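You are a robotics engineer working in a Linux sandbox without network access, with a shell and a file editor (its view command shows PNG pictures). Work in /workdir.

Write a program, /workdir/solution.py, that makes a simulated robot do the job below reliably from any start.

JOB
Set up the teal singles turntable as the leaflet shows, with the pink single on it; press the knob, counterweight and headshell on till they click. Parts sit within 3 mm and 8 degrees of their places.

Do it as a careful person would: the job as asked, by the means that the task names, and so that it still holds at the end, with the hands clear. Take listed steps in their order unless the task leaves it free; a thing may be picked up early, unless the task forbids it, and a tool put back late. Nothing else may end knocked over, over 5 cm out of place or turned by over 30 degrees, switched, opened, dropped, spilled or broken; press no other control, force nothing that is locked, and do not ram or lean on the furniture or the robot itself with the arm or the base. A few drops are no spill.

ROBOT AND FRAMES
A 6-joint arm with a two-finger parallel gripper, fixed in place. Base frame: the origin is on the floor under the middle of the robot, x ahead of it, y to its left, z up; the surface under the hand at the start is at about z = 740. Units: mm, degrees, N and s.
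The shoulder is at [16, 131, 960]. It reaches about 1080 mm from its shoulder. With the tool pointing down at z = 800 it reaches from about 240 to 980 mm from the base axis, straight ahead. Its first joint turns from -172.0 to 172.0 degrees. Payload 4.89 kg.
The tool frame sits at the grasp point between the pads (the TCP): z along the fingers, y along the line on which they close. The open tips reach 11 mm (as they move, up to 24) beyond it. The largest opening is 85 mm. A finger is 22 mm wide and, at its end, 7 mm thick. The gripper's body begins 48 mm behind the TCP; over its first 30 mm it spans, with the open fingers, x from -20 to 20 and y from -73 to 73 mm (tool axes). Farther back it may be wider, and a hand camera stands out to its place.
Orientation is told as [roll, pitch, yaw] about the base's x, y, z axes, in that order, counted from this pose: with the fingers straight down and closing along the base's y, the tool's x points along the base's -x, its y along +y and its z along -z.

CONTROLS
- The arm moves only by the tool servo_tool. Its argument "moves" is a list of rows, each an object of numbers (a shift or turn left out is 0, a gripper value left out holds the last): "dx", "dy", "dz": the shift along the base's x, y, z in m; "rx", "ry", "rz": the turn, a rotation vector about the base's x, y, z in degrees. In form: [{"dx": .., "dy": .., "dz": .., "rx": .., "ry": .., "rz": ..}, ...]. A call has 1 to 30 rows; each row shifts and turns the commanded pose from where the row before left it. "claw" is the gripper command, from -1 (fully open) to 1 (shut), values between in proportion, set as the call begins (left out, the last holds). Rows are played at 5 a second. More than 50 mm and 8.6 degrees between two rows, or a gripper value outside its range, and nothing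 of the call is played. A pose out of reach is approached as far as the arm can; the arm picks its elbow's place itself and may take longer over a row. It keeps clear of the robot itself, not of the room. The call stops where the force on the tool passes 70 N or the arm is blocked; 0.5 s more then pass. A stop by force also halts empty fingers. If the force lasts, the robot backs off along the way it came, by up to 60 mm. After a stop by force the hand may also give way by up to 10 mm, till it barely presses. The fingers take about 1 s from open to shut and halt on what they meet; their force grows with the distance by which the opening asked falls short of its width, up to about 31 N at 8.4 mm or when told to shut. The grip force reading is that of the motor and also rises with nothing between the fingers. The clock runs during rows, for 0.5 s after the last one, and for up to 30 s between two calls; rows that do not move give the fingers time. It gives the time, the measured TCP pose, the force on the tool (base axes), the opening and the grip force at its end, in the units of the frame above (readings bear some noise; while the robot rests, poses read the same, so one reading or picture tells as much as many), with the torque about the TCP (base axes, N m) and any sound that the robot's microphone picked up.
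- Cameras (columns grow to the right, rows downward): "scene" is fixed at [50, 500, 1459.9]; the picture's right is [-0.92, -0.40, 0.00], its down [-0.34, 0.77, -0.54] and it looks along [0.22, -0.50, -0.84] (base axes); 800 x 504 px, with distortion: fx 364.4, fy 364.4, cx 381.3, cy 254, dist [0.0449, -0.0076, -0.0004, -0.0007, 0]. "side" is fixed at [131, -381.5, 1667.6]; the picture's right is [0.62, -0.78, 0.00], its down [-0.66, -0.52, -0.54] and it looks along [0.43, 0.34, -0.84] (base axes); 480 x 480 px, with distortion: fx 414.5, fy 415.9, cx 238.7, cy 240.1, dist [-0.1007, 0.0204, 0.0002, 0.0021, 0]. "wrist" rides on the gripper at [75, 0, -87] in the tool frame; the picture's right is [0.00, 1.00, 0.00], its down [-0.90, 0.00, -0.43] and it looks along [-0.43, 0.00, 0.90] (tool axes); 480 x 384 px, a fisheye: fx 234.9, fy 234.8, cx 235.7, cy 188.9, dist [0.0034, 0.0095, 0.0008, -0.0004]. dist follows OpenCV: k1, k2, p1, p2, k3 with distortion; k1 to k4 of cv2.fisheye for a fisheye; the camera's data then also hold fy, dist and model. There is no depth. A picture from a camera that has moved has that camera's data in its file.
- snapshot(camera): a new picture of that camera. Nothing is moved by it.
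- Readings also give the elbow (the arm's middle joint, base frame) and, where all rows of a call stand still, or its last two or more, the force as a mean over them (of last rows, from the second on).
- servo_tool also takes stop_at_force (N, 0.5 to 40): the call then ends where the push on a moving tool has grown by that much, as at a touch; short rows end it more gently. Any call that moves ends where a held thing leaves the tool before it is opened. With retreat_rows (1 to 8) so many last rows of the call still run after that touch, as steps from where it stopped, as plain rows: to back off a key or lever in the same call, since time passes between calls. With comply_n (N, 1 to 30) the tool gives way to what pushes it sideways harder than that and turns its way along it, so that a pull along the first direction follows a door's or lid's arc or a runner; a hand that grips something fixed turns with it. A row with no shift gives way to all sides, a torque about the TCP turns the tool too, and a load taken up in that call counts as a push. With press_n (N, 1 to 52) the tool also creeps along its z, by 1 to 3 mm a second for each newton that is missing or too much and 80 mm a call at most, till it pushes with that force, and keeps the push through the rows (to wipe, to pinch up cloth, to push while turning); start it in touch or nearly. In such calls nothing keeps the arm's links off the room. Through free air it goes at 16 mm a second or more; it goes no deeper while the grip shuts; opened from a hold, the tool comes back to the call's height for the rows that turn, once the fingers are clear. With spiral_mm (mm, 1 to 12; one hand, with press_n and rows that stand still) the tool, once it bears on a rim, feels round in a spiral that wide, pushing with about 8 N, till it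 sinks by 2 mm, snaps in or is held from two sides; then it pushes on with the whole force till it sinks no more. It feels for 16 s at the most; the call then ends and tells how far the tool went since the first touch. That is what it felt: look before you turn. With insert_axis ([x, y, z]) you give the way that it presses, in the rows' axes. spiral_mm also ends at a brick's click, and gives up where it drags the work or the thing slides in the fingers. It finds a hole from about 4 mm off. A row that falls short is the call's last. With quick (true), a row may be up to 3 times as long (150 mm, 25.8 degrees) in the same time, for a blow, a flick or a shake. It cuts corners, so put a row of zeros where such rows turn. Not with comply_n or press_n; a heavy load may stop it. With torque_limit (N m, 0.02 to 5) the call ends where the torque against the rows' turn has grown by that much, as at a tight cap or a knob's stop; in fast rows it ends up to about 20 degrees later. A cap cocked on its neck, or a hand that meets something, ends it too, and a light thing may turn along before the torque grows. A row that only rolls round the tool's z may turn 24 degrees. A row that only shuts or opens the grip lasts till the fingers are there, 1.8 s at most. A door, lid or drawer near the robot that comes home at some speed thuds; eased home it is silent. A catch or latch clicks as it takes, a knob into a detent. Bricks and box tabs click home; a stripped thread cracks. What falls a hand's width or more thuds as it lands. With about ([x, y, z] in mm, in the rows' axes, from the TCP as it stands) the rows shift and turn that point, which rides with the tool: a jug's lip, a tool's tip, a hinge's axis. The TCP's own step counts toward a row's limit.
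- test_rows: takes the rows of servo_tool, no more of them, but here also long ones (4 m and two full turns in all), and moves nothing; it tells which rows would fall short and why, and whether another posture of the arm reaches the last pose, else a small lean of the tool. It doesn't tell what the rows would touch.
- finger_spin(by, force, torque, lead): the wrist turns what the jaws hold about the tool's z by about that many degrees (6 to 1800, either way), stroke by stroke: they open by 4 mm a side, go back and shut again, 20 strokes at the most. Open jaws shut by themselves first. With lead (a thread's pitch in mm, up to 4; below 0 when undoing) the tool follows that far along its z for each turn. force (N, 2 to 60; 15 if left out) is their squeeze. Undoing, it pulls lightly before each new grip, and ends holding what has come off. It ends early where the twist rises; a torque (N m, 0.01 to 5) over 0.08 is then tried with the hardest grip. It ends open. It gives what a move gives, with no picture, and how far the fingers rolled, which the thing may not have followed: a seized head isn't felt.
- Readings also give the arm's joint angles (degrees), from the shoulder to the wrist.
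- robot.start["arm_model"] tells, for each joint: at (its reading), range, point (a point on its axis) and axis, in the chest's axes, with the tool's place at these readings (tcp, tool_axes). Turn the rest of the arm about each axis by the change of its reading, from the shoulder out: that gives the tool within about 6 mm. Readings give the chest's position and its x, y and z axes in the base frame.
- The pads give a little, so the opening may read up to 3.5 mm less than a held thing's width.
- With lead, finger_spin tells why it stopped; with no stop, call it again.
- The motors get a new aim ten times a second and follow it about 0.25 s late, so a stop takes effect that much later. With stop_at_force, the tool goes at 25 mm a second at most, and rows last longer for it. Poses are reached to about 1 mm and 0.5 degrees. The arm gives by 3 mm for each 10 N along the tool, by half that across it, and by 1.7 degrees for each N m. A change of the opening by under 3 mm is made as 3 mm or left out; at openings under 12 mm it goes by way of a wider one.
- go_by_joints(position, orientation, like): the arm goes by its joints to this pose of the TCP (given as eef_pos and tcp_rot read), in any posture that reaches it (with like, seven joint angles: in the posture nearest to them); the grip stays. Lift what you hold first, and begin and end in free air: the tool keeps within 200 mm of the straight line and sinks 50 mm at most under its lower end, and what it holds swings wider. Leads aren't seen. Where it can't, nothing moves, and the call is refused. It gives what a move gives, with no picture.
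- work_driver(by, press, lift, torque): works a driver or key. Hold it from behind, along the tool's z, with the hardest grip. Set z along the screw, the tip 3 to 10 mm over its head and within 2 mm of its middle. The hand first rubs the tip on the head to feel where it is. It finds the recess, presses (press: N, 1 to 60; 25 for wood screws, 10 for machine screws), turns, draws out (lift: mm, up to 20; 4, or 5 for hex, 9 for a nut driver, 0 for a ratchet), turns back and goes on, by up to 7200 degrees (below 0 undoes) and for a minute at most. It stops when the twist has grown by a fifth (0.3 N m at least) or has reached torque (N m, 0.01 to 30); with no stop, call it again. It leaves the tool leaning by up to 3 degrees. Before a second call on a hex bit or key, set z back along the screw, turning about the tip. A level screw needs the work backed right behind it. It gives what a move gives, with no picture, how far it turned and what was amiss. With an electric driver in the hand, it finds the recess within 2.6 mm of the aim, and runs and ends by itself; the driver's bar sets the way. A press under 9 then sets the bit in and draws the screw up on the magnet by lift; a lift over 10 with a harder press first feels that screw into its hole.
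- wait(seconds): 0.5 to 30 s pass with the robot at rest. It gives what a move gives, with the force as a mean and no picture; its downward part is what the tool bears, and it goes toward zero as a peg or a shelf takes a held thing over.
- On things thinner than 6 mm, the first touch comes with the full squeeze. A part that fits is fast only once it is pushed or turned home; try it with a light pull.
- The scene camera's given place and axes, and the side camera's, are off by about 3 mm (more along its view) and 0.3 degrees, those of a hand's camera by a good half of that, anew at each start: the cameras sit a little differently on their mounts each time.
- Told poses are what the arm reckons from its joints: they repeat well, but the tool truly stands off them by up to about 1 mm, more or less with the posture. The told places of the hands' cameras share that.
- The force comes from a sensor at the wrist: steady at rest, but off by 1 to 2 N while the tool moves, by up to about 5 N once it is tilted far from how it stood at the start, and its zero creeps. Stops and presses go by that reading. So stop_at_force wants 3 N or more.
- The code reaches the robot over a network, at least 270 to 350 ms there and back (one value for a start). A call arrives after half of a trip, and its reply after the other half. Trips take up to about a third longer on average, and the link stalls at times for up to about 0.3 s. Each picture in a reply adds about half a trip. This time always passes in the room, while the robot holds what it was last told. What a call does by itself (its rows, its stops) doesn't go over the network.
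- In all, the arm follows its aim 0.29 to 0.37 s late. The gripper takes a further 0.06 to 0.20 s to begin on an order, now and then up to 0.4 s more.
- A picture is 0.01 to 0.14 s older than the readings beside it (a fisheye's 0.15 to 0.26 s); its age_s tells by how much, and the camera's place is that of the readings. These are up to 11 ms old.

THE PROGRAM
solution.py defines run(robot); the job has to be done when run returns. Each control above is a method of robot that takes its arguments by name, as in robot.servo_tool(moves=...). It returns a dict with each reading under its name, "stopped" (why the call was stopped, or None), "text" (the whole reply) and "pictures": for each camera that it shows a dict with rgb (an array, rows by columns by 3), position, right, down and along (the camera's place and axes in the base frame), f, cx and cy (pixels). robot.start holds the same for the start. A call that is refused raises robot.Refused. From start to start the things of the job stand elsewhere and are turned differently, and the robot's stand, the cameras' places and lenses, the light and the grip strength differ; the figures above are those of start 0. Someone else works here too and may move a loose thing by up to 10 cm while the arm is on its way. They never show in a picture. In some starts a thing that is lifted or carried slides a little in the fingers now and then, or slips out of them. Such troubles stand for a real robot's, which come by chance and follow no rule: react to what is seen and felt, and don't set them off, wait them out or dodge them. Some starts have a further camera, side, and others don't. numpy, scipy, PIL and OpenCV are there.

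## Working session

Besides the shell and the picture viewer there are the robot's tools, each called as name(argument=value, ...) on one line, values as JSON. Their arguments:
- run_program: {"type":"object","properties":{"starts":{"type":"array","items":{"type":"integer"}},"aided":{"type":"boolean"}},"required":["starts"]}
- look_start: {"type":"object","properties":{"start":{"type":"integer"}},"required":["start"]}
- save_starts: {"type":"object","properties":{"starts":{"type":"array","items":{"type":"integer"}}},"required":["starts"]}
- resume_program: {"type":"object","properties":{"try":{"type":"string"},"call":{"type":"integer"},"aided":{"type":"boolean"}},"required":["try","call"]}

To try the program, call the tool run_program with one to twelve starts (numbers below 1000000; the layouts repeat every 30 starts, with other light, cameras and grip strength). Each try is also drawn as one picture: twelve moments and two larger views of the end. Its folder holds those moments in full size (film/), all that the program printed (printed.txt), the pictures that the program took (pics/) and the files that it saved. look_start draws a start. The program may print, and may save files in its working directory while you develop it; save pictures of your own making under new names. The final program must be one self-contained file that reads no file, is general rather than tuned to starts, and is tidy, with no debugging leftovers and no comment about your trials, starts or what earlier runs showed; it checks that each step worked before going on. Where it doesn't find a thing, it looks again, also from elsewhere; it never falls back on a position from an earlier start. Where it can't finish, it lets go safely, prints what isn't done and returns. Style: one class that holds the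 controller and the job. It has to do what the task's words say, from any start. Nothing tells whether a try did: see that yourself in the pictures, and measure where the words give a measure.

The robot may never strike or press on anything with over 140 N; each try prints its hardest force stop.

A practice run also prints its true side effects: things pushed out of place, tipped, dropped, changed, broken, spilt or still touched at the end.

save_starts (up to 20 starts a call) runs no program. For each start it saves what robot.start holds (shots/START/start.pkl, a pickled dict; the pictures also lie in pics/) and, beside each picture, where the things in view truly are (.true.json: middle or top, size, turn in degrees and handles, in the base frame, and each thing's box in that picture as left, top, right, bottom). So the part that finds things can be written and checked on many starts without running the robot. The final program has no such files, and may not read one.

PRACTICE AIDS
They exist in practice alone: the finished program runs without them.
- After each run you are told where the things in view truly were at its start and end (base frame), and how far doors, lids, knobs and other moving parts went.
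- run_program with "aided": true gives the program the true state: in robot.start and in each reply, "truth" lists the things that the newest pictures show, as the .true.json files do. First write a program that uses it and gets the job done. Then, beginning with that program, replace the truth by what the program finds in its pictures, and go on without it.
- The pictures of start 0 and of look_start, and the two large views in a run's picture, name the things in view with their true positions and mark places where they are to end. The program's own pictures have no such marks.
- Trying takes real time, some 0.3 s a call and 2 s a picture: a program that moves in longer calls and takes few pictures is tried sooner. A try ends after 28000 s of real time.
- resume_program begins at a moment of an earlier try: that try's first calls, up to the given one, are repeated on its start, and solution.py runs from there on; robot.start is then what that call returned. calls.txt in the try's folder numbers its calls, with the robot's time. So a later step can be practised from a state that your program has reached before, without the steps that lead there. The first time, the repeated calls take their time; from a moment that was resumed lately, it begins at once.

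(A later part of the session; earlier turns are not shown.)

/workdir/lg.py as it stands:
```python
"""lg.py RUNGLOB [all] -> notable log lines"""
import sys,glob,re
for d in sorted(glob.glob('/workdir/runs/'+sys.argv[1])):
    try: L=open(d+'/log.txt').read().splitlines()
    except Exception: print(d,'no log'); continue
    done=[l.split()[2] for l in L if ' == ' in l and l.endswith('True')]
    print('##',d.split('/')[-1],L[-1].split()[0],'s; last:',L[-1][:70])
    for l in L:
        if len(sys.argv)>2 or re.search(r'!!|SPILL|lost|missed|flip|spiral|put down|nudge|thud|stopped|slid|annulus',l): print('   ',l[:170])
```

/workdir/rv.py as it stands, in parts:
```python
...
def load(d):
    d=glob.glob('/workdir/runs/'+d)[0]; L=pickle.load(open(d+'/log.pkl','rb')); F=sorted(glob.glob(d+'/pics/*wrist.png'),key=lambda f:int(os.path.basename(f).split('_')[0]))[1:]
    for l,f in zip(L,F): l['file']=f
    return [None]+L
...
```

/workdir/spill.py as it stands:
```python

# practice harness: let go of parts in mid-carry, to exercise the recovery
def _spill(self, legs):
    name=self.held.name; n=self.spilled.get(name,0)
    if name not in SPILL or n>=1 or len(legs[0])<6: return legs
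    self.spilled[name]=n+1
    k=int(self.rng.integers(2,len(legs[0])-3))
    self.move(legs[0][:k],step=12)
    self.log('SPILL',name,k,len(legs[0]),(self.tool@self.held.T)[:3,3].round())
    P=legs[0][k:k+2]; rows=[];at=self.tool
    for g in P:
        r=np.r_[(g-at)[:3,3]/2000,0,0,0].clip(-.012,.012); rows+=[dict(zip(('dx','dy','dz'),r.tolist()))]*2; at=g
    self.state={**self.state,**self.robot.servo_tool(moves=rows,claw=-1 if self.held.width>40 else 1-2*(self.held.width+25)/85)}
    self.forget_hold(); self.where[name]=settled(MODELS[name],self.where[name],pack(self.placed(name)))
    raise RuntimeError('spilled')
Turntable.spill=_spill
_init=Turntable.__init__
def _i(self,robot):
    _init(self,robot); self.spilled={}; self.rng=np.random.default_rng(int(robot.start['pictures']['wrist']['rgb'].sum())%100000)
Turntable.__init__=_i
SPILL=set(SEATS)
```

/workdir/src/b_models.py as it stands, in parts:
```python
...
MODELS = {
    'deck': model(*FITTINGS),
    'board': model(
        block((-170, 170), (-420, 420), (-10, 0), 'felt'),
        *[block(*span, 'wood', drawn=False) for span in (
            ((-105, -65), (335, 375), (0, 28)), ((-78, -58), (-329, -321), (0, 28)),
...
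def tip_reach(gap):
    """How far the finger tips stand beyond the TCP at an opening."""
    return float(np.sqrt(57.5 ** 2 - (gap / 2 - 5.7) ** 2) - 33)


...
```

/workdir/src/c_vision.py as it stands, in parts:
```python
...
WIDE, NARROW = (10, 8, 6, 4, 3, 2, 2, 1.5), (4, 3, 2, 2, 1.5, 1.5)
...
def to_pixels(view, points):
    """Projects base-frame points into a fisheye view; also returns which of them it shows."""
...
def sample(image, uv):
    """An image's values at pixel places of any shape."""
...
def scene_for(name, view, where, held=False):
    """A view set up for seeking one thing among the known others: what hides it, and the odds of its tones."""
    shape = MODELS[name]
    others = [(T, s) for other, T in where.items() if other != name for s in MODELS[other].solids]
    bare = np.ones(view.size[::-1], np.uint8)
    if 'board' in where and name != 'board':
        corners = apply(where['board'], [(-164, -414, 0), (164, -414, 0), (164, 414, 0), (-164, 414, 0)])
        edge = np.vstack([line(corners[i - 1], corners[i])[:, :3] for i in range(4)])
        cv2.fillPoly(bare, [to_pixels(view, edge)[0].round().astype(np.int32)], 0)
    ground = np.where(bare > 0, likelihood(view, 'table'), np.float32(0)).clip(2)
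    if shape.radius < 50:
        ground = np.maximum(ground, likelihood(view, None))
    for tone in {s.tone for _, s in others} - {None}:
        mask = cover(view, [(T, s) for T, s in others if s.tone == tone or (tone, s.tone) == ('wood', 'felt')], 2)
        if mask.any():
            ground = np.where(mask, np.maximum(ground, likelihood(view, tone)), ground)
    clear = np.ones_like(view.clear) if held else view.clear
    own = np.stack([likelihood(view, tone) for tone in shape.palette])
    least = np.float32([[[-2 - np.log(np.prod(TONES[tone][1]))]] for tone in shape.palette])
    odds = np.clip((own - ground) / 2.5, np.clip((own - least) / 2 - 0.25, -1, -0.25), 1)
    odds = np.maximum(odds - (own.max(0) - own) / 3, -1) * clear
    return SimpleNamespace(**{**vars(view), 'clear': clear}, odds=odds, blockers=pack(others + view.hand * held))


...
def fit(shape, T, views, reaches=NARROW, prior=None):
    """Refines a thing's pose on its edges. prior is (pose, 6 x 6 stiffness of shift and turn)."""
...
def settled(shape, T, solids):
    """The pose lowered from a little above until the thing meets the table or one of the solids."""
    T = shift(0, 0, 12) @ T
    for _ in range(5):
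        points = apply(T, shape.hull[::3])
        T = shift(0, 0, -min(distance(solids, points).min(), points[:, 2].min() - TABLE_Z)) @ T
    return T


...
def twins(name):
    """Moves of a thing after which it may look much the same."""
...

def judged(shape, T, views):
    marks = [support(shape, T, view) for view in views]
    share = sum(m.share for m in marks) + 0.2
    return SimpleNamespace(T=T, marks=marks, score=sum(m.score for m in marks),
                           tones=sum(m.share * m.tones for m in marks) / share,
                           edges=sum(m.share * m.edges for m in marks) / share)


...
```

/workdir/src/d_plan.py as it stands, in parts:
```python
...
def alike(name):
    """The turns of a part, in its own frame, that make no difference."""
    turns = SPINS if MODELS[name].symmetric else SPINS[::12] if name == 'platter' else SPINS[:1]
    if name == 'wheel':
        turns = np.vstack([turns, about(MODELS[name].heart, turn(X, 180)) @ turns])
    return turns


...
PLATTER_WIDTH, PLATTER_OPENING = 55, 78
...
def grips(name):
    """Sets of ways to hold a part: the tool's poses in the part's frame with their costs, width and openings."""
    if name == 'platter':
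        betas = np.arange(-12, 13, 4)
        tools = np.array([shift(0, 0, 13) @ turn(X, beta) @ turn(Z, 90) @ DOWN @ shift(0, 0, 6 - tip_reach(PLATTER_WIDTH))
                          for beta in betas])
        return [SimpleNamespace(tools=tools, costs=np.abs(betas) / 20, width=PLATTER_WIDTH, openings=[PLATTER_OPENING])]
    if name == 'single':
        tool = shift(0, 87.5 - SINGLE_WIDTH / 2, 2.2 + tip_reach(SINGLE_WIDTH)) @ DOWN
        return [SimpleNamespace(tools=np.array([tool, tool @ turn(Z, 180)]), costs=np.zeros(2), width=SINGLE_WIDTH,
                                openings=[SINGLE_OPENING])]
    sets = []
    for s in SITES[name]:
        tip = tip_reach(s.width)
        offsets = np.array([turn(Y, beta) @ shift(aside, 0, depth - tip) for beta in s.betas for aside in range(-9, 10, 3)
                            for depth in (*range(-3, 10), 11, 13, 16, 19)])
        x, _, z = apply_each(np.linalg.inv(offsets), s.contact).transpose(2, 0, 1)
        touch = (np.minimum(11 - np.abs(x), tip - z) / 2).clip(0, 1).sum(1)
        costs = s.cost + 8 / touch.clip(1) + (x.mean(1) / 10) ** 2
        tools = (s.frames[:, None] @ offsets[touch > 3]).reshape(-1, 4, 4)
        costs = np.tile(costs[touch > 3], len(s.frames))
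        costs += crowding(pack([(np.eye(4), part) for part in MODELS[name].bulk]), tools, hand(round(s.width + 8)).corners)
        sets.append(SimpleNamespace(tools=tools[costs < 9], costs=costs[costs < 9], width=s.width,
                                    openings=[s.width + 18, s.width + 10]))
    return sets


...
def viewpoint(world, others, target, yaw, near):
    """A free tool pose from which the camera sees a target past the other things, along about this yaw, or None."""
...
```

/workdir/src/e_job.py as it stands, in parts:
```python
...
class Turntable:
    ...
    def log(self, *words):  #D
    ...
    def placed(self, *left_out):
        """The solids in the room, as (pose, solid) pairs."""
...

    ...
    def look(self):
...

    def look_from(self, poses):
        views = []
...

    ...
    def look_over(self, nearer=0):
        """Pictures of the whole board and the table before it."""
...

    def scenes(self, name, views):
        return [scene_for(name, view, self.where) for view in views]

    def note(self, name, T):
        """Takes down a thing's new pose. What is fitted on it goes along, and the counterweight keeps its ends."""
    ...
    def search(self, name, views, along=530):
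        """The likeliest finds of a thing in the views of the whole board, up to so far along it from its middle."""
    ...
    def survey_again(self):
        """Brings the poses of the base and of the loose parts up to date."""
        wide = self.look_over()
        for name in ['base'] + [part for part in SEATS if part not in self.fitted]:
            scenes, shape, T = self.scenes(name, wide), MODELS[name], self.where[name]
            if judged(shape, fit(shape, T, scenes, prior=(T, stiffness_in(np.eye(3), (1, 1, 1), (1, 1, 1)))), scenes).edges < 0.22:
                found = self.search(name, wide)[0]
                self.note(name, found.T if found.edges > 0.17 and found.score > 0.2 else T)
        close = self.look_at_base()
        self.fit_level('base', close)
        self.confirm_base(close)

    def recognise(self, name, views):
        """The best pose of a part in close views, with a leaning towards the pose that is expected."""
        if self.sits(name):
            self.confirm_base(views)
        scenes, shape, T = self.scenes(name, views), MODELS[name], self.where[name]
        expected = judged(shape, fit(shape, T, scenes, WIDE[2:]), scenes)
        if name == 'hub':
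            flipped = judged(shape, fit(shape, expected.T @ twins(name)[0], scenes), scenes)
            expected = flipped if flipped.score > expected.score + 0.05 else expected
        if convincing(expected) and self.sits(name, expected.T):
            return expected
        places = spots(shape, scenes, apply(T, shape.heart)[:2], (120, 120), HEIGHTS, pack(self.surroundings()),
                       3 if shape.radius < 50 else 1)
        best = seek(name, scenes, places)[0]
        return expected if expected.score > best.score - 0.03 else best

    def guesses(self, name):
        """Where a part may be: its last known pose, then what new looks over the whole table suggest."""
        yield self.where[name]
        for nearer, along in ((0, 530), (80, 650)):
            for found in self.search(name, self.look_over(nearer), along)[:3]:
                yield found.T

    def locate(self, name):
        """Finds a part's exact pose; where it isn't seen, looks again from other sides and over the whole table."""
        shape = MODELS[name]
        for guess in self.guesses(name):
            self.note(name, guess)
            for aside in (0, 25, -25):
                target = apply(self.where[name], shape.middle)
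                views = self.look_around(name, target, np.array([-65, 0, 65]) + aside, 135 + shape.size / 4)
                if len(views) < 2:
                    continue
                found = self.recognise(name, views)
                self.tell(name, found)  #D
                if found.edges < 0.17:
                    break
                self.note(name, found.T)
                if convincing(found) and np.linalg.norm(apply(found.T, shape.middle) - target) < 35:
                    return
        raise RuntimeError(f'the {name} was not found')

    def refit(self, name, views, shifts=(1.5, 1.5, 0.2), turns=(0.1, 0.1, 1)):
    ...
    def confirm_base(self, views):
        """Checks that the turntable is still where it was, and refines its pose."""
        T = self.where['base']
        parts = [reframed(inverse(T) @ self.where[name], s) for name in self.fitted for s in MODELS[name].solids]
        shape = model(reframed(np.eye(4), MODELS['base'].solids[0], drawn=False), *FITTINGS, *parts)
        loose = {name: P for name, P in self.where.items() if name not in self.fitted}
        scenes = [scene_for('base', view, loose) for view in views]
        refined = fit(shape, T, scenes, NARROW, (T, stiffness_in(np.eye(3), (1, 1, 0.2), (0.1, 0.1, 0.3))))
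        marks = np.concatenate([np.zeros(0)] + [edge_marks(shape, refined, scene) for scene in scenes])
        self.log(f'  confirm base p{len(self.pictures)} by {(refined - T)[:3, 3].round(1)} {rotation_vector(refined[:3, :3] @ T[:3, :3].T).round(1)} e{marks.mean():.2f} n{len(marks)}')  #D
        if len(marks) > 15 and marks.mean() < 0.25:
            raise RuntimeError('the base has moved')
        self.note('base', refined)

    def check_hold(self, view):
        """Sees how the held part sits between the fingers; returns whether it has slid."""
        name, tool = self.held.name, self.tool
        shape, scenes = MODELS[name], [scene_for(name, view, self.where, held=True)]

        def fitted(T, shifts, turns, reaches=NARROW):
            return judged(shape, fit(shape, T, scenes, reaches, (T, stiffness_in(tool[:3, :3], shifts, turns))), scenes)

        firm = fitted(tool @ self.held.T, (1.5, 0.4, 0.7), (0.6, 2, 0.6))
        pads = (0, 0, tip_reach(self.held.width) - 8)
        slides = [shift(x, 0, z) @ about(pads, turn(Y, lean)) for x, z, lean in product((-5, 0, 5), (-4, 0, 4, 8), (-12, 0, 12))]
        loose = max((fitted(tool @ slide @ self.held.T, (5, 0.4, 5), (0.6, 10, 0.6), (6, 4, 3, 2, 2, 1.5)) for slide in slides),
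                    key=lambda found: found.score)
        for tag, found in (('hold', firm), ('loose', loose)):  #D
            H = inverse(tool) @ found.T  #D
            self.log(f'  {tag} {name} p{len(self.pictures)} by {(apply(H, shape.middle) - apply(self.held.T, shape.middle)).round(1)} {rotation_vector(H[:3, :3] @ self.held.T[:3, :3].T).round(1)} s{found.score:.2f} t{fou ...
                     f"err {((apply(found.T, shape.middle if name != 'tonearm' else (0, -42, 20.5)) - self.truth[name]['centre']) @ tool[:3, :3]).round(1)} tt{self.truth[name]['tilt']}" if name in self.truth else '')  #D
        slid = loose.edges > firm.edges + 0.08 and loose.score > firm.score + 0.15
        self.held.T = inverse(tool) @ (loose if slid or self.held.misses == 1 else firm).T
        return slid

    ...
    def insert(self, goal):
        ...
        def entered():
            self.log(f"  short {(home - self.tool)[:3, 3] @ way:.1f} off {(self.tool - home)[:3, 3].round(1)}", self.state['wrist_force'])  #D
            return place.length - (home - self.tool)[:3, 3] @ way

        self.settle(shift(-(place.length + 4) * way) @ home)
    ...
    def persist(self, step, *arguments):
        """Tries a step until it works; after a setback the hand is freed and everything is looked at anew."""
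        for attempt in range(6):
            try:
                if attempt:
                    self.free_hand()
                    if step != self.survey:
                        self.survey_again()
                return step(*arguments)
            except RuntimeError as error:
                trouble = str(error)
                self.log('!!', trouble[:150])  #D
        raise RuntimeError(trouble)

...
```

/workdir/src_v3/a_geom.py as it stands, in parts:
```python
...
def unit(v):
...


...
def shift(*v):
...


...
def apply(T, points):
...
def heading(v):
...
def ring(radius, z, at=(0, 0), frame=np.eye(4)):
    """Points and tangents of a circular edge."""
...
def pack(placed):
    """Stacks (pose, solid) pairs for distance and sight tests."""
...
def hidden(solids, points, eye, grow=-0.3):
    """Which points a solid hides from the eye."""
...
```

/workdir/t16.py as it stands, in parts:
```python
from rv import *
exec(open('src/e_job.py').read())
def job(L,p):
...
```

View /workdir/v/s.png

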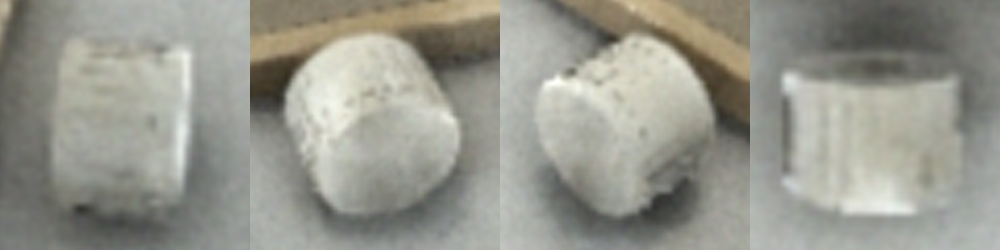

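```bash
cd /workdir && python - <<'E'
p='src/c_vision.py'; s=open(p).read()
s=s.replace('''def judged(shape, T, views):''','''def bore_shows(T, views):
    """How far the views show a dark bore in the underside of the knob at T, and none in its top."""
    total = 0
    for view, (z, outward) in product(views, ((0, -1), (16, 1))):
        (ring_uv, shown), (middle_uv, _) = (to_pixels(view, apply(T, ring(radius, z)[:, :3])) for radius in (7, 1.2))
        middle, eye = apply(T, z * Z), view.T[:3, 3]
        facing = outward * T[:3, 2] @ unit(eye - middle)
        if facing > 0.25 and shown.all() and not hidden(view.blockers, middle, eye)[0]:
            darker = np.median(sample(view.colour, ring_uv)[:, 0]) - np.median(sample(view.colour, middle_uv)[:, 0])
            total -= outward * facing * (darker - 0.25)
    return total


def right_way_up(name, found, views):
    """Tells the two ends of the hub or the knob apart, which look much alike."""
    if name not in ('hub', 'knob'):
        return found
    shape = MODELS[name]
    flipped = judged(shape, fit(shape, found.T @ twins(name)[0], views), views)
    wrong = flipped.score > found.score + 0.05 if name == 'hub' else bore_shows(found.T, views) < 0
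    return flipped if wrong else found


def judged(shape, T, views):''')
open(p,'w').write(s)

p='src/d_plan.py'; s=open(p).read()
s=s.replace("shift(0, 0, 6 - tip_reach(PLATTER_WIDTH))","shift(0, 0, 9.5 - tip_reach(PLATTER_WIDTH))")
open(p,'w').write(s)

p='src/e_job.py'; s=open(p).read()
s=s.replace('''        expected = judged(shape, fit(shape, T, scenes, WIDE[2:]), scenes)
        if name == 'hub':
            flipped = judged(shape, fit(shape, expected.T @ twins(name)[0], scenes), scenes)
            expected = flipped if flipped.score > expected.score + 0.05 else expected
''','''        expected = right_way_up(name, judged(shape, fit(shape, T, scenes, WIDE[2:]), scenes), scenes)
''')
s=s.replace("return expected if expected.score > best.score - 0.03 else best","return expected if expected.score > best.score - 0.03 else right_way_up(name, best, scenes)")
s=s.replace("self.note(name, found.T if found.edges > 0.17 and found.score > 0.2 else T)","self.note(name, found.T if found.edges > 0.17 and found.score > 0.8 else T)")
s=s.replace('''        for nearer, along in ((0, 530), (80, 650)):
            for found in self.search(name, self.look_over(nearer), along)[:3]:
                yield found.T''','''        for look, along in ((self.look_over, 530), (self.look_behind, 530), (lambda: self.look_over(80), 650)):
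            finds = self.search(name, look(), along)
            yield from (found.T for found in finds[:3] if found is finds[0] or found.score > 0.2)''')
s=s.replace('''    def scenes(self, name, views):''','''    def look_behind(self):
        """Pictures from the sides of the board's far half, where the base and the single hide things."""
        world, nothing = pack(self.placed()), pack([])
        targets = apply(self.where['board'], [(70, along, 0) for along in (-380, -190, 0, 190, 380)])
        poses = [viewpoint(world, nothing, target, heading(target) + yaw, 260) for target in targets for yaw in (-80, 80)]
        return self.look_from([T for T in poses if T is not None])

    def scenes(self, name, views):''')
s=s.replace('''        shape = MODELS[name]
        for guess in self.guesses(name):''','''        shape, last_seen = MODELS[name], self.where[name]
        for guess in self.guesses(name):''')
s=s.replace('''                    return
        raise RuntimeError(f'the {name} was not found')''','''                    return
            self.note(name, last_seen)
        raise RuntimeError(f'the {name} was not found')''')
s=s.replace('''        slid = loose.edges > firm.edges + 0.08 and loose.score > firm.score + 0.15
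''','''        before, after = (to_pixels(view, apply(found.T, shape.hull))[0] for found in (firm, loose))
        slid = (loose.edges > firm.edges + 0.08 and loose.score > firm.score + 0.15
                and np.linalg.norm(after - before, axis=1).mean() > 1.5)
        if slid: self.log('  slid')  #D
''')
s=s.replace('''            return place.length - (home - self.tool)[:3, 3] @ way
''','''            short = (home - self.tool)[:3, 3]
            return place.length - short @ way if np.linalg.norm(np.cross(short, way)) < 4.5 else 0
''')
s=s.replace('''        for _ in range(5):
            if name in self.fitted:''','''        for _ in range(7):
            if name in self.fitted:''')
s=s.replace("for attempt in range(6):","for attempt in range(9):")
s=s.replace("e{marks.mean():.2f} n{len(marks)}","e{marks.sum()/max(len(marks),1):.2f} n{len(marks)}")
open(p,'w').write(s)
E
cat > t20.py <<'E'
from t16 import *
import re
for d in sorted(glob.glob('runs/01[7-9]*')):
    L=load(d[5:]); o=[]
    for l in open(d+'/log.txt'):
        m=re.match(r'\d+   knob p(\d+) at .* tilt (\d+) s(\S+) t\S+ e(\S+) (\S+ \S+ \S+) err .* tt(\d+)',l)
        if m and float(m[3])>1 and int(m[1])+1<len(L):
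            p=int(m[1]); T=L[p+1]['where'].get('knob')
            if T is None: continue
            S=[scene_for('knob',view(L[q]),L[p]['where']) for q in range(p-2,p+1)]
            o.append(f"{m[2]}/{m[6]}:{bore_shows(T,S):.2f}")
    print(d[5:],*o[:6])
L=load('019_start118'); 
for p in (20,100):
  j=job(L,p); j.look_from=lambda P: print([T[:3,3].round() for T in P]); j.look_behind()
E
python t20.py
```

```text
017_start62 0/0:0.50
017_start68 1/0:0.51
017_start70 36/36:0.59
017_start76 0/0:0.47
017_start78 1/0:0.64
017_start84 90/90:0.21
017_start87 0/0:0.50
017_start89 90/90:0.22
018_start93 1/0:0.48 2/0:0.51
019_start103
019_start104 1/0:0.50 90/90:-0.23 137/136:3.26 91/90:1.30
019_start107 32/33:0.27 0/0:0.50
019_start110 4/0:0.52 0/0:0.49
019_start111 34/34:0.60 90/90:0.47
019_start113 1/0:0.51 1/0:0.52
019_start116 31/31:0.57 1/0:0.47
019_start118
019_start94 0/0:0.51 1/0:0.48
019_start97 2/0:0.49 90/90:0.31
[array([ 933., -255.,  875.]), array([ 875., -411.,  875.]), array([918., -64., 875.]), array([ 892., -228.,  875.]), array([902., 124., 875.]), array([910., -42., 875.]), array([888., 309., 875.]), array([928., 147., 875.]), array([855., 471., 875.]), array([916., 337., 875.])]
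[array([ 933., -255.,  875.]), array([ 875., -411.,  875.]), array([918., -64., 875.]), array([ 892., -228.,  875.]), array([902., 124., 875.]), array([910., -42., 875.]), array([888., 309., 875.]), array([928., 147., 875.]), array([855., 471., 875.]), array([916., 337., 875.])]
```

```bash
cd /workdir && python build.py spill
```

```text
1892 lines
```

run_program(starts=[94,97,103,110,111,113,116,118,120,125,129,135], aided=true)

```text
start 94: the program ran to its end; ended at 7361 s after 1860 calls; force stops 0; side effects: none; picture: runs/020_start94/film.png
truly, at the start (base frame, mm): singles turntable middle [773.0, 78.0, 794.0], turned 95.0 degrees; spindle hub middle [671.0, 451.0, 778.0], turned -149.0 degrees; drive wheel middle [665.0, 330.0, 755.0], turned -90.0 degrees; small platter middle [820.0, 335.0, 758.0], turned -82.0 degrees; centre adapter middle [597.0, 280.0, 756.0], turned -32.0 degrees; pink vinyl single middle [822.0, -250.0, 796.0], turned -90.0 degrees; short tonearm middle [692.0, -237.0, 770.0], turned 0.0 degrees; red headshell middle [630.0, -254.0, 758.0], turned -10.0 degrees; tonearm counterweight middle [632.0, -155.0, 763.0], turned 0.0 degrees; cream speed knob middle [684.0, -352.0, 758.0], turned -16.0 degrees
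truly, at the end (base frame, mm): singles turntable middle [773.0, 78.0, 794.0], turned 95.0 degrees; spindle hub middle [777.0, 38.0, 796.0], turned -177.0 degrees; drive wheel middle [723.0, 33.0, 795.0], turned 25.0 degrees; small platter middle [777.0, 39.0, 802.0], turned -85.0 degrees; centre adapter middle [777.0, 39.0, 816.0], turned -62.0 degrees; pink vinyl single middle [822.0, -250.0, 796.0], turned -90.0 degrees; short tonearm middle [756.0, 172.0, 822.0], turned 96.0 degrees; red headshell middle [749.0, -98.0, 758.0], turned 63.0 degrees; tonearm counterweight middle [632.0, -157.0, 763.0], turned 0.0 degrees; cream speed knob middle [853.0, 144.0, 798.0], turned 1.0 degrees; beige felt board middle [760.0, 50.0, 770.0], turned -90.0 degrees; turntable leaflet middle [1056.0, 65.0, 873.0], turned -92.0 degrees
Not done: headshell, weight, single (the headshell slipped out of the fingers).

start 97: the program ran to its end; ended at 1718 s after 736 calls; force stops 0; side effects: none; picture: runs/020_start97/film.png
truly, at the start (base frame, mm): singles turntable middle [824.0, -26.0, 794.0], turned 175.0 degrees; spindle hub middle [748.0, 428.0, 768.0], turned 133.0 degrees; drive wheel middle [664.0, 300.0, 755.0], turned 10.0 degrees; small platter middle [870.0, 285.0, 758.0], turned -82.0 degrees; centre adapter middle [626.0, 54.0, 752.0], turned 138.0 degrees; pink vinyl single middle [872.0, -300.0, 796.0], turned -90.0 degrees; short tonearm middle [742.0, -287.0, 770.0], turned 0.0 degrees; red headshell middle [680.0, -304.0, 758.0], turned -10.0 degrees; tonearm counterweight middle [682.0, -205.0, 763.0], turned 0.0 degrees; cream speed knob middle [721.0, -456.0, 748.0], turned -96.0 degrees; beige felt board middle [810.0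, 0.0, 770.0], turned -90.0 degrees
truly, at the end (base frame, mm): singles turntable middle [824.0, -26.0, 794.0], turned 175.0 degrees; spindle hub middle [864.0, -29.0, 796.0], turned 83.0 degrees; drive wheel middle [859.0, -84.0, 795.0], turned -118.0 degrees; small platter middle [864.0, -29.0, 802.0], turned -5.0 degrees; centre adapter middle [864.0, -30.0, 816.0], turned 130.0 degrees; pink vinyl single middle [864.0, -30.0, 811.0], turned -73.0 degrees; short tonearm middle [729.0, -25.0, 822.0], turned 175.0 degrees; red headshell middle [737.0, 63.0, 829.0], turned 175.0 degrees; tonearm counterweight middle [722.0, -96.0, 833.0], turned 175.0 degrees; cream speed knob middle [774.0, 65.0, 798.0], turned 45.0 degrees; beige felt board middle [810.0, 0.0, 770.0], turned -90.0 degrees; turntable leaflet middle [1107.0, -9.0, 873.0], turned -88.0 degrees

start 103: the program ran to its end; ended at 2422 s after 1075 calls; force stops 0; side effects: none; picture: runs/020_start103/film.png
truly, at the start (base frame, mm): singles turntable middle [769.0, -90.0, 794.0], turned 107.0 degrees; spindle hub middle [675.0, 255.0, 782.0], turned -90.0 degrees; drive wheel middle [606.0, 239.0, 755.0], turned 125.0 degrees; small platter middle [820.0, 185.0, 758.0], turned -82.0 degrees; centre adapter middle [671.0, 142.0, 756.0], turned -103.0 degrees; pink vinyl single middle [822.0, -400.0, 796.0], turned -90.0 degrees; short tonearm middle [676.0, -344.0, 762.0], turned -93.0 degrees; red headshell middle [630.0, -404.0, 758.0], turned -10.0 degrees; tonearm counterweight middle [632.0, -305.0, 763.0], turned 0.0 degrees; cream speed knob middle [577.0, -449.0, 748.0], turned -45.0 degrees
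truly, at the end (base frame, mm): singles turntable middle [769.0, -90.0, 794.0], turned 107.0 degrees; spindle hub middle [781.0, -128.0, 796.0], turned -132.0 degrees; drive wheel middle [728.0, -144.0, 795.0], turned -2.0 degrees; small platter middle [781.0, -128.0, 802.0], turned -73.0 degrees; centre adapter middle [780.0, -128.0, 816.0], turned -118.0 degrees; pink vinyl single middle [823.0, -400.0, 796.0], turned -90.0 degrees; short tonearm middle [734.0, -1.0, 822.0], turned 107.0 degrees; red headshell middle [816.0, -139.0, 818.0], turned 55.0 degrees; tonearm counterweight middle [632.0, -305.0, 763.0], turned 0.0 degrees; cream speed knob middle [834.0, -9.0, 798.0], turned 30.0 degrees
Not done: headshell, weight, single (the headshell was not found).

start 110: the program ran to its end; ended at 1779 s after 747 calls; force stops 0; side effects: none; picture: runs/020_start110/film.png
truly, at the start (base frame, mm): singles turntable middle [790.0, -100.0, 794.0], turned -90.0 degrees; spindle hub middle [725.0, 255.0, 782.0], turned -90.0 degrees; drive wheel middle [613.0, 186.0, 745.0], turned 140.0 degrees; small platter middle [870.0, 185.0, 758.0], turned -82.0 degrees; centre adapter middle [733.0, 74.0, 756.0], turned 101.0 degrees; pink vinyl single middle [872.0, -400.0, 796.0], turned -90.0 degrees; short tonearm middle [776.0, -527.0, 759.0], turned 21.0 degrees; red headshell middle [680.0, -404.0, 758.0], turned -10.0 degrees; tonearm counterweight middle [682.0, -305.0, 763.0], turned 0.0 degrees; cream speed knob middle [700.0, -552.0, 748.0], turned 39.0 degrees
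truly, at the end (base frame, mm): singles turntable middle [789.0, -100.0, 794.0], turned -91.0 degrees; spindle hub middle [789.0, -60.0, 796.0], turned -98.0 degrees; drive wheel middle [844.0, -61.0, 795.0], turned 128.0 degrees; small platter middle [790.0, -60.0, 802.0], turned -90.0 degrees; centre adapter middle [789.0, -61.0, 816.0], turned -8.0 degrees; pink vinyl single middle [789.0, -60.0, 811.0], turned -72.0 degrees; short tonearm middle [795.0, -195.0, 822.0], turned -91.0 degrees; red headshell middle [707.0, -194.0, 829.0], turned -91.0 degrees; tonearm counterweight middle [867.0, -196.0, 833.0], turned 89.0 degrees; cream speed knob middle [702.0, -157.0, 798.0], turned 135.0 degrees; beige felt board middle [810.0, -100.0, 770.0], turned -90.0 degrees; turntable leaflet middle [1106.0, -178.0, 873.0], turned -92.0 degrees

start 111: the program ran to its end; ended at 1823 s after 810 calls; force stops 0; side effects: none; picture: runs/020_start111/film.png
truly, at the start (base frame, mm): singles turntable middle [740.0, 100.0, 794.0], turned -90.0 degrees; spindle hub middle [676.0, 543.0, 761.0], turned 125.0 degrees; drive wheel middle [585.0, 388.0, 753.0], turned -111.0 degrees; small platter middle [820.0, 385.0, 758.0], turned -82.0 degrees; centre adapter middle [586.0, 304.0, 755.0], turned 117.0 degrees; pink vinyl single middle [822.0, -200.0, 796.0], turned -90.0 degrees; short tonearm middle [594.0, -134.0, 762.0], turned 0.0 degrees; red headshell middle [630.0, -204.0, 758.0], turned -10.0 degrees; tonearm counterweight middle [632.0, -105.0, 763.0], turned 0.0 degrees; cream speed knob middle [580.0, -229.0, 753.0], turned 61.0 degrees; beige felt board middle [760.0, 100.0, 770.0], turned -90.0 degrees
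truly, at the end (base frame, mm): singles turntable middle [740.0, 100.0, 794.0], turned -90.0 degrees; spindle hub middle [740.0, 140.0, 796.0], turned 118.0 degrees; drive wheel middle [795.0, 140.0, 795.0], turned 102.0 degrees; small platter middle [740.0, 141.0, 802.0], turned -90.0 degrees; centre adapter middle [740.0, 140.0, 816.0], turned 64.0 degrees; pink vinyl single middle [822.0, -200.0, 796.0], turned -90.0 degrees; short tonearm middle [748.0, 5.0, 822.0], turned -90.0 degrees; red headshell middle [660.0, 4.0, 829.0], turned -90.0 degrees; tonearm counterweight middle [811.0, -148.0, 763.0], turned 99.0 degrees; cream speed knob middle [654.0, 42.0, 798.0], turned 104.0 degrees; turntable leaflet middle [1049.0, 77.0, 873.0], turned -90.0 degrees; beige felt board middle [760.0, 100.0, 770.0], turned -90.0 degrees
Not done: weight, single (no grip suits the weight).

start 113: the program ran to its end; ended at 2029 s after 826 calls; force stops 0; side effects: none; picture: runs/020_start113/film.png
truly, at the start (base frame, mm): singles turntable middle [735.0, -56.0, 794.0], turned -89.0 degrees; spindle hub middle [631.0, 404.0, 778.0], turned 47.0 degrees; drive wheel middle [542.0, 376.0, 755.0], turned -15.0 degrees; small platter middle [770.0, 285.0, 758.0], turned -82.0 degrees; centre adapter middle [561.0, 212.0, 756.0], turned -142.0 degrees; pink vinyl single middle [772.0, -300.0, 796.0], turned -90.0 degrees; short tonearm middle [506.0, -446.0, 752.0], turned -99.0 degrees; red headshell middle [580.0, -304.0, 758.0], turned -10.0 degrees; tonearm counterweight middle [582.0, -205.0, 763.0], turned 0.0 degrees; cream speed knob middle [521.0, -377.0, 748.0], turned -108.0 degrees
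truly, at the end (base frame, mm): singles turntable middle [735.0, -56.0, 794.0], turned -89.0 degrees; spindle hub middle [735.0, -16.0, 796.0], turned 24.0 degrees; drive wheel middle [789.0, -15.0, 795.0], turned 27.0 degrees; small platter middle [735.0, -16.0, 802.0], turned -89.0 degrees; centre adapter middle [734.0, -16.0, 816.0], turned 146.0 degrees; pink vinyl single middle [727.0, -308.0, 790.0], turned -86.0 degrees; short tonearm middle [745.0, -151.0, 822.0], turned -88.0 degrees; red headshell middle [656.0, -154.0, 829.0], turned -88.0 degrees; tonearm counterweight middle [773.0, -211.0, 763.0], turned -39.0 degrees; cream speed knob middle [650.0, -115.0, 798.0], turned -131.0 degrees; beige felt board middle [710.0, 0.0, 770.0], turned -90.0 degrees; turntable leaflet middle [997.0, 19.0, 873.0], turned -90.0 degrees
Not done: weight, single (no grip suits the weight).

start 116: the program ran to its end; ended at 995 s after 469 calls; force stops 0; side effects: none; picture: runs/020_start116/film.png
truly, at the start (base frame, mm): singles turntable middle [767.0, -23.0, 794.0], turned -179.0 degrees; spindle hub middle [681.0, 354.0, 771.0], turned 20.0 degrees; drive wheel middle [611.0, 293.0, 755.0], turned 75.0 degrees; small platter middle [820.0, 235.0, 758.0], turned -82.0 degrees; centre adapter middle [611.0, 143.0, 756.0], turned 87.0 degrees; pink vinyl single middle [822.0, -350.0, 796.0], turned -90.0 degrees; short tonearm middle [710.0, -335.0, 762.0], turned -177.0 degrees; red headshell middle [630.0, -354.0, 758.0], turned -10.0 degrees; tonearm counterweight middle [632.0, -255.0, 763.0], turned 0.0 degrees; cream speed knob middle [579.0, -399.0, 753.0], turned -44.0 degrees; beige felt board middle [760.0, -50.0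, 770.0], turned -90.0 degrees
truly, at the end (base frame, mm): singles turntable middle [767.0, -23.0, 794.0], turned -179.0 degrees; spindle hub middle [807.0, -21.0, 797.0], turned -28.0 degrees; drive wheel middle [808.0, -76.0, 795.0], turned -21.0 degrees; small platter middle [830.0, 57.0, 802.0], turned -138.0 degrees; centre adapter middle [611.0, 143.0, 756.0], turned 87.0 degrees; pink vinyl single middle [822.0, -350.0, 796.0], turned -90.0 degrees; short tonearm middle [710.0, -335.0, 762.0], turned -177.0 degrees; red headshell middle [630.0, -354.0, 758.0], turned -10.0 degrees; tonearm counterweight middle [632.0, -255.0, 763.0], turned 0.0 degrees; cream speed knob middle [579.0, -399.0, 752.0], turned -43.0 degrees; beige felt board middle [760.0, -50.0, 770.0], turned -90.0 degrees; turntable leaflet middle [1062.0, -89.0, 873.0], turned -89.0 degrees
Not done: platter, knob, adapter, tonearm, headshell, weight, single (the arm stopped in row 9: the force on the tool changed by as much as was asked; the commanded pose now lies on the row's line, as far along as the tool got).

start 118: the program ran to its end; ended at 2767 s after 1113 calls; force stops 0; side effects: none; picture: runs/020_start118/film.png
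truly, at the start (base frame, mm): singles turntable middle [886.0, 43.0, 794.0], turned 84.0 degrees; spindle hub middle [809.0, 472.0, 768.0], turned 93.0 degrees; drive wheel middle [717.0, 358.0, 755.0], turned 173.0 degrees; small platter middle [913.0, 328.0, 758.0], turned -82.0 degrees; centre adapter middle [687.0, 88.0, 756.0], turned 33.0 degrees; pink vinyl single middle [910.0, -257.0, 796.0], turned -90.0 degrees; short tonearm middle [609.0, -378.0, 752.0], turned -69.0 degrees; red headshell middle [718.0, -260.0, 758.0], turned -10.0 degrees; tonearm counterweight middle [721.0, -161.0, 763.0], turned 0.0 degrees; cream speed knob middle [742.0, -392.0, 748.0], turned 159.0 degrees
truly, at the end (base frame, mm): singles turntable middle [886.0, 43.0, 794.0], turned 84.0 degrees; spindle hub middle [882.0, 3.0, 796.0], turned 56.0 degrees; drive wheel middle [827.0, 9.0, 795.0], turned 147.0 degrees; small platter middle [882.0, 3.0, 802.0], turned -96.0 degrees; centre adapter middle [882.0, 2.0, 816.0], turned 22.0 degrees; pink vinyl single middle [910.0, -257.0, 796.0], turned -90.0 degrees; short tonearm middle [881.0, 20.0, 822.0], turned 58.0 degrees; red headshell middle [718.0, -260.0, 758.0], turned -10.0 degrees; tonearm counterweight middle [721.0, -161.0, 763.0], turned 0.0 degrees; cream speed knob middle [977.0, 92.0, 798.0], turned -177.0 degrees
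Not done: tonearm, headshell, weight, single (the tonearm was not found).

start 120: the program ran to its end; ended at 3813 s after 1571 calls; force stops 0; side effects: sp weight on the floor; picture: runs/020_start120/film.png
truly, at the start (base frame, mm): singles turntable middle [718.0, 38.0, 794.0], turned -5.0 degrees; spindle hub middle [625.0, 405.0, 782.0], turned -90.0 degrees; drive wheel middle [618.0, 463.0, 755.0], turned -141.0 degrees; small platter middle [770.0, 335.0, 758.0], turned -82.0 degrees; centre adapter middle [572.0, 212.0, 756.0], turned -32.0 degrees; pink vinyl single middle [772.0, -250.0, 796.0], turned -90.0 degrees; short tonearm middle [609.0, -393.0, 752.0], turned 98.0 degrees; red headshell middle [580.0, -254.0, 758.0], turned -10.0 degrees; tonearm counterweight middle [582.0, -155.0, 763.0], turned 0.0 degrees; cream speed knob middle [511.0, -304.0, 748.0], turned -46.0 degrees
truly, at the end (base frame, mm): singles turntable middle [718.0, 38.0, 794.0], turned -5.0 degrees; spindle hub middle [678.0, 42.0, 796.0], turned -161.0 degrees; drive wheel middle [683.0, 96.0, 795.0], turned 50.0 degrees; small platter middle [678.0, 42.0, 802.0], turned -5.0 degrees; centre adapter middle [678.0, 42.0, 816.0], turned 34.0 degrees; pink vinyl single middle [772.0, -250.0, 796.0], turned -90.0 degrees; short tonearm middle [813.0, 38.0, 822.0], turned -5.0 degrees; red headshell middle [806.0, -50.0, 829.0], turned -5.0 degrees; tonearm counterweight middle [151.0, 276.0, 9.0], turned -137.0 degrees; cream speed knob middle [769.0, -53.0, 798.0], turned -35.0 degrees; turntable leaflet middle [1007.0, 25.0, 873.0], turned -93.0 degrees
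Not done: weight, single (the weight was not found).

start 125: the program ran to its end; ended at 2008 s after 902 calls; force stops 0; side effects: none; picture: runs/020_start125/film.png
truly, at the start (base frame, mm): singles turntable middle [742.0, 24.0, 794.0], turned -98.0 degrees; spindle hub middle [622.0, 495.0, 763.0], turned 4.0 degrees; drive wheel middle [544.0, 414.0, 755.0], turned -34.0 degrees; small platter middle [770.0, 335.0, 758.0], turned -82.0 degrees; centre adapter middle [529.0, 66.0, 753.0], turned -43.0 degrees; pink vinyl single middle [772.0, -250.0, 796.0], turned -90.0 degrees; short tonearm middle [652.0, -300.0, 762.0], turned 156.0 degrees; red headshell middle [580.0, -254.0, 758.0], turned -10.0 degrees; tonearm counterweight middle [582.0, -155.0, 763.0], turned 0.0 degrees; cream speed knob middle [515.0, -184.0, 748.0], turned -120.0 degrees; beige felt board middle [710.0, 50.0, 770.0], turned -90.0 degrees
truly, at the end (base frame, mm): singles turntable middle [742.0, 24.0, 794.0], turned -98.0 degrees; spindle hub middle [748.0, 64.0, 796.0], turned -92.0 degrees; drive wheel middle [802.0, 56.0, 795.0], turned -59.0 degrees; small platter middle [748.0, 64.0, 802.0], turned -98.0 degrees; centre adapter middle [748.0, 64.0, 816.0], turned -42.0 degrees; pink vinyl single middle [856.0, -35.0, 803.0], turned -30.0 degrees; short tonearm middle [737.0, -71.0, 822.0], turned -97.0 degrees; red headshell middle [649.0, -60.0, 829.0], turned -97.0 degrees; tonearm counterweight middle [807.0, -80.0, 833.0], turned -97.0 degrees; cream speed knob middle [649.0, -21.0, 798.0], turned -37.0 degrees; turntable leaflet middle [1013.0, -50.0, 873.0], turned -89.0 degrees; beige felt board middle [710.0, 50.0, 770.0],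 turned -90.0 degrees
Not done: single (no grip suits the single).

start 129: the program ran to its end; ended at 1558 s after 696 calls; force stops 0; side effects: none; picture: runs/020_start129/film.png
truly, at the start (base frame, mm): singles turntable middle [740.0, -50.0, 794.0], turned -90.0 degrees; spindle hub middle [675.0, 305.0, 782.0], turned -90.0 degrees; drive wheel middle [641.0, 358.0, 755.0], turned -179.0 degrees; small platter middle [820.0, 235.0, 758.0], turned -82.0 degrees; centre adapter middle [583.0, 160.0, 754.0], turned 126.0 degrees; pink vinyl single middle [822.0, -350.0, 796.0], turned -90.0 degrees; short tonearm middle [692.0, -337.0, 770.0], turned 0.0 degrees; red headshell middle [630.0, -354.0, 758.0], turned -10.0 degrees; tonearm counterweight middle [632.0, -255.0, 763.0], turned 0.0 degrees; cream speed knob middle [709.0, -493.0, 748.0], turned 43.0 degrees
truly, at the end (base frame, mm): singles turntable middle [740.0, -50.0, 794.0], turned -90.0 degrees; spindle hub middle [740.0, -9.0, 796.0], turned -108.0 degrees; drive wheel middle [795.0, -10.0, 795.0], turned 145.0 degrees; small platter middle [740.0, -9.0, 802.0], turned -90.0 degrees; centre adapter middle [740.0, -9.0, 816.0], turned -178.0 degrees; pink vinyl single middle [740.0, -9.0, 811.0], turned -62.0 degrees; short tonearm middle [748.0, -145.0, 822.0], turned -89.0 degrees; red headshell middle [660.0, -146.0, 829.0], turned -89.0 degrees; tonearm counterweight middle [819.0, -144.0, 833.0], turned 91.0 degrees; cream speed knob middle [654.0, -108.0, 798.0], turned 45.0 degrees; beige felt board middle [760.0, -50.0, 770.0], turned -90.0 degrees; turntable leaflet middle [1045.0, -73.0, 873.0], turned -89.0 degrees

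start 135: the program ran to its end; ended at 1936 s after 816 calls; force stops 0; side effects: none; picture: runs/020_start135/film.png
truly, at the start (base frame, mm): singles turntable middle [840.0, 50.0, 794.0], turned -90.0 degrees; spindle hub middle [777.0, 505.0, 761.0], turned -102.0 degrees; drive wheel middle [630.0, 354.0, 745.0], turned -92.0 degrees; small platter middle [920.0, 335.0, 758.0], turned -82.0 degrees; centre adapter middle [733.0, 238.0, 756.0], turned -107.0 degrees; pink vinyl single middle [922.0, -250.0, 796.0], turned -90.0 degrees; short tonearm middle [772.0, -386.0, 749.0], turned -7.0 degrees; red headshell middle [730.0, -254.0, 758.0], turned -10.0 degrees; tonearm counterweight middle [732.0, -155.0, 763.0], turned 0.0 degrees; cream speed knob middle [674.0, -363.0, 748.0], turned 116.0 degrees; beige felt board middle [860.0, 50.0, 770.0], turned -90.0 degrees
truly, at the end (base frame, mm): singles turntable middle [840.0, 50.0, 794.0], turned -90.0 degrees; spindle hub middle [840.0, 90.0, 796.0], turned -65.0 degrees; drive wheel middle [895.0, 90.0, 795.0], turned 165.0 degrees; small platter middle [840.0, 89.0, 802.0], turned -90.0 degrees; centre adapter middle [840.0, 89.0, 816.0], turned -171.0 degrees; pink vinyl single middle [877.0, -256.0, 790.0], turned -87.0 degrees; short tonearm middle [848.0, -45.0, 822.0], turned -90.0 degrees; red headshell middle [757.0, -146.0, 758.0], turned 35.0 degrees; tonearm counterweight middle [732.0, -155.0, 763.0], turned 180.0 degrees; cream speed knob middle [754.0, -8.0, 798.0], turned -150.0 degrees; beige felt board middle [860.0, 50.0, 770.0], turned -90.0 degrees; turntable leaflet middle [1147.0, 69.0, 873.0], turned -90.0 degrees
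Not done: headshell, weight, single (the arm stopped in row 5: the force on the tool changed by as much as was asked; the commanded pose now lies on the row's line, as far along as the tool got).
```

```bash
cd /workdir; python lg.py '020*' | grep -v -E 'spilled|sank and|left the tool|lost at' | cut -c1-90 | awk '/^##/{print ""; print $2; delete seen; next} {k=$2$3$4$5$6; if($2=="SPILL"){printf "%s:%s ",$1,$3} else if(seen[k]++<2) printf "\n  %s\n",$0}' | grep -v '^$'
```

```text
020_start103
99:wheel 248:hub 386:platter 524:knob 671:adapter 826:tonearm 
      992 !! the headshell is not between the fingers
1082:headshell 
      1360 !! the headshell was not found
      1567 !! the headshell was not found
      1771 !! the arm fell short
      1818 !! the arm fell short
020_start110
100:wheel 265:hub 418:platter 570:knob 720:adapter 
      812 put down adapter [758. 138. 768.] [ 1. -0.  0.]
957:tonearm 1128:headshell 
      1234 put down headshell [ 576. -240.  751.] [0. 0. 1.]
1364:weight 
      1479   flip the weight
      1483 put down weight [764. 138. 820.] [-1.    0.01 -0.  ]
1651:single 
      1708 annulus
020_start111
94:wheel 273:hub 428:platter 574:knob 722:adapter 870:tonearm 1033:headshell 
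      1123 put down headshell [ 623. -277.  754.] [ 0.   -0.02 -1.  ]
      1205 put down headshell [ 635. -296.  769.] [ 0.76 -0.44  0.47]
1348:weight 
      1426 !! no grip suits the weight
      1481 !! no grip suits the weight
020_start113
108:wheel 248:hub 392:platter 536:knob 682:adapter 836:tonearm 1011:headshell 
      1120 put down headshell [571. 194. 758.] [0.87 0.5  0.  ]
      1194 put down headshell [575. 209. 761.] [0. 0. 1.]
1328:weight 
      1406 !! no grip suits the weight
      1553 !! no grip suits the weight
020_start116
94:wheel 246:hub 407:platter 
      481 !! the arm stopped in row 9: the force on the tool changed by as much as was asked
      553 !! the arm stopped in row 9: the force on the tool changed by as much as was asked
020_start118
91:wheel 228:hub 383:platter 536:knob 
      636 put down knob [718. 268. 766.] [-0.01  0.02 -1.  ]
      745 put down knob [714. 262. 761.] [0.5  0.87 0.  ]
      827   slid
901:adapter 1056:tonearm 
      1274 !! the tonearm was not found
      1499 !! the tonearm was not found
020_start120
95:wheel 262:hub 417:platter 540:knob 690:adapter 855:tonearm 
      970 put down tonearm [723. 317. 760.] [-0.87 -0.5   0.  ]
      1071 put down tonearm [738. 332. 760.] [-0.87 -0.5   0.  ]
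      1152 put down tonearm [738. 332. 760.] [-0.87 -0.5   0.  ]
      1406 put down tonearm [699. 290. 752.] [ 0.22 -0.    0.97]
      1490 !! the tonearm does not go into its place
1574:headshell 
      1679 put down headshell [739. 264. 758.] [ 0.5  -0.87  0.  ]
      1750 put down headshell [725. 274. 761.] [0. 0. 1.]
1888:weight 
      1892     heard: thud 51.3
      2144 !! the weight was not found
      2364 !! the weight was not found
020_start125
95:wheel 
      192   spiral
252:hub 
      335 put down hub [608. 276. 768.] [-0.64 -0.37  0.67]
      395 put down hub [602. 273. 768.] [0.64 0.37 0.67]
529:platter 673:knob 822:adapter 979:tonearm 
      1094 put down tonearm [767. 291. 760.] [-0.5   0.87  0.  ]
1244:headshell 1396:weight 
      1534 annulus
1561:single 
      1625 annulus
      1625 !! no grip suits the single
      1680 !! no grip suits the single
020_start129
104:wheel 266:hub 418:platter 569:knob 
      668   spiral
722:adapter 870:tonearm 1024:headshell 
      1129 put down headshell [ 527. -188.  751.] [0. 0. 1.]
1257:weight 1420:single 
      1482 annulus
      1510   slid
020_start135
95:wheel 
      263 put down hub [616. 437. 758.] [0.64 0.37 0.67]
275:hub 
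      372 put down hub [618. 442. 758.] [ 0.37 -0.64  0.67]
510:platter 
      586 !! the platter slipped out of the fingers
740:knob 901:adapter 1060:tonearm 1225:headshell 
      1316 !! the arm stopped in row 5: the force on the tool changed by as much as was aske
      1408 !! the arm stopped in row 6: the force on the tool changed by as much as was aske
020_start94
104:wheel 259:hub 
      392 !! the platter has moved
470:platter 629:knob 778:adapter 936:tonearm 1125:headshell 
      1232 put down headshell [ 760. -129.  754.] [ 0.01 -0.01 -1.  ]
      1321 put down headshell [ 756. -131.  769.] [ 0.88 -0.    0.47]
      1449 put down headshell [ 751. -139.  769.] [ 0.44 -0.76  0.47]
      1565 put down headshell [ 751. -139.  769.] [ 0.44 -0.76  0.47]
      1956 !! the headshell does not go into its place
      2782 !! the headshell does not go into its place
      3111 put down headshell [ 732. -126.  758.] [-0.5  -0.87  0.  ]
      4163 put down headshell [ 732. -126.  758.] [-0.5  -0.87  0.  ]
      7339 put down headshell [ 753. -143.  761.] [0. 0. 1.]
      7353 !! the headshell slipped out of the fingers
020_start97
106:wheel 266:hub 418:platter 576:knob 
      681 put down knob [758. 194. 761.] [-1.  0.  0.]
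822:adapter 970:tonearm 1136:headshell 
      1233 put down headshell [ 556. -154.  748.] [-0. -1.  0.]
      1295 put down headshell [ 563. -163.  752.] [0. 0. 1.]
1428:weight 1595:single 
      1648 annulus
```

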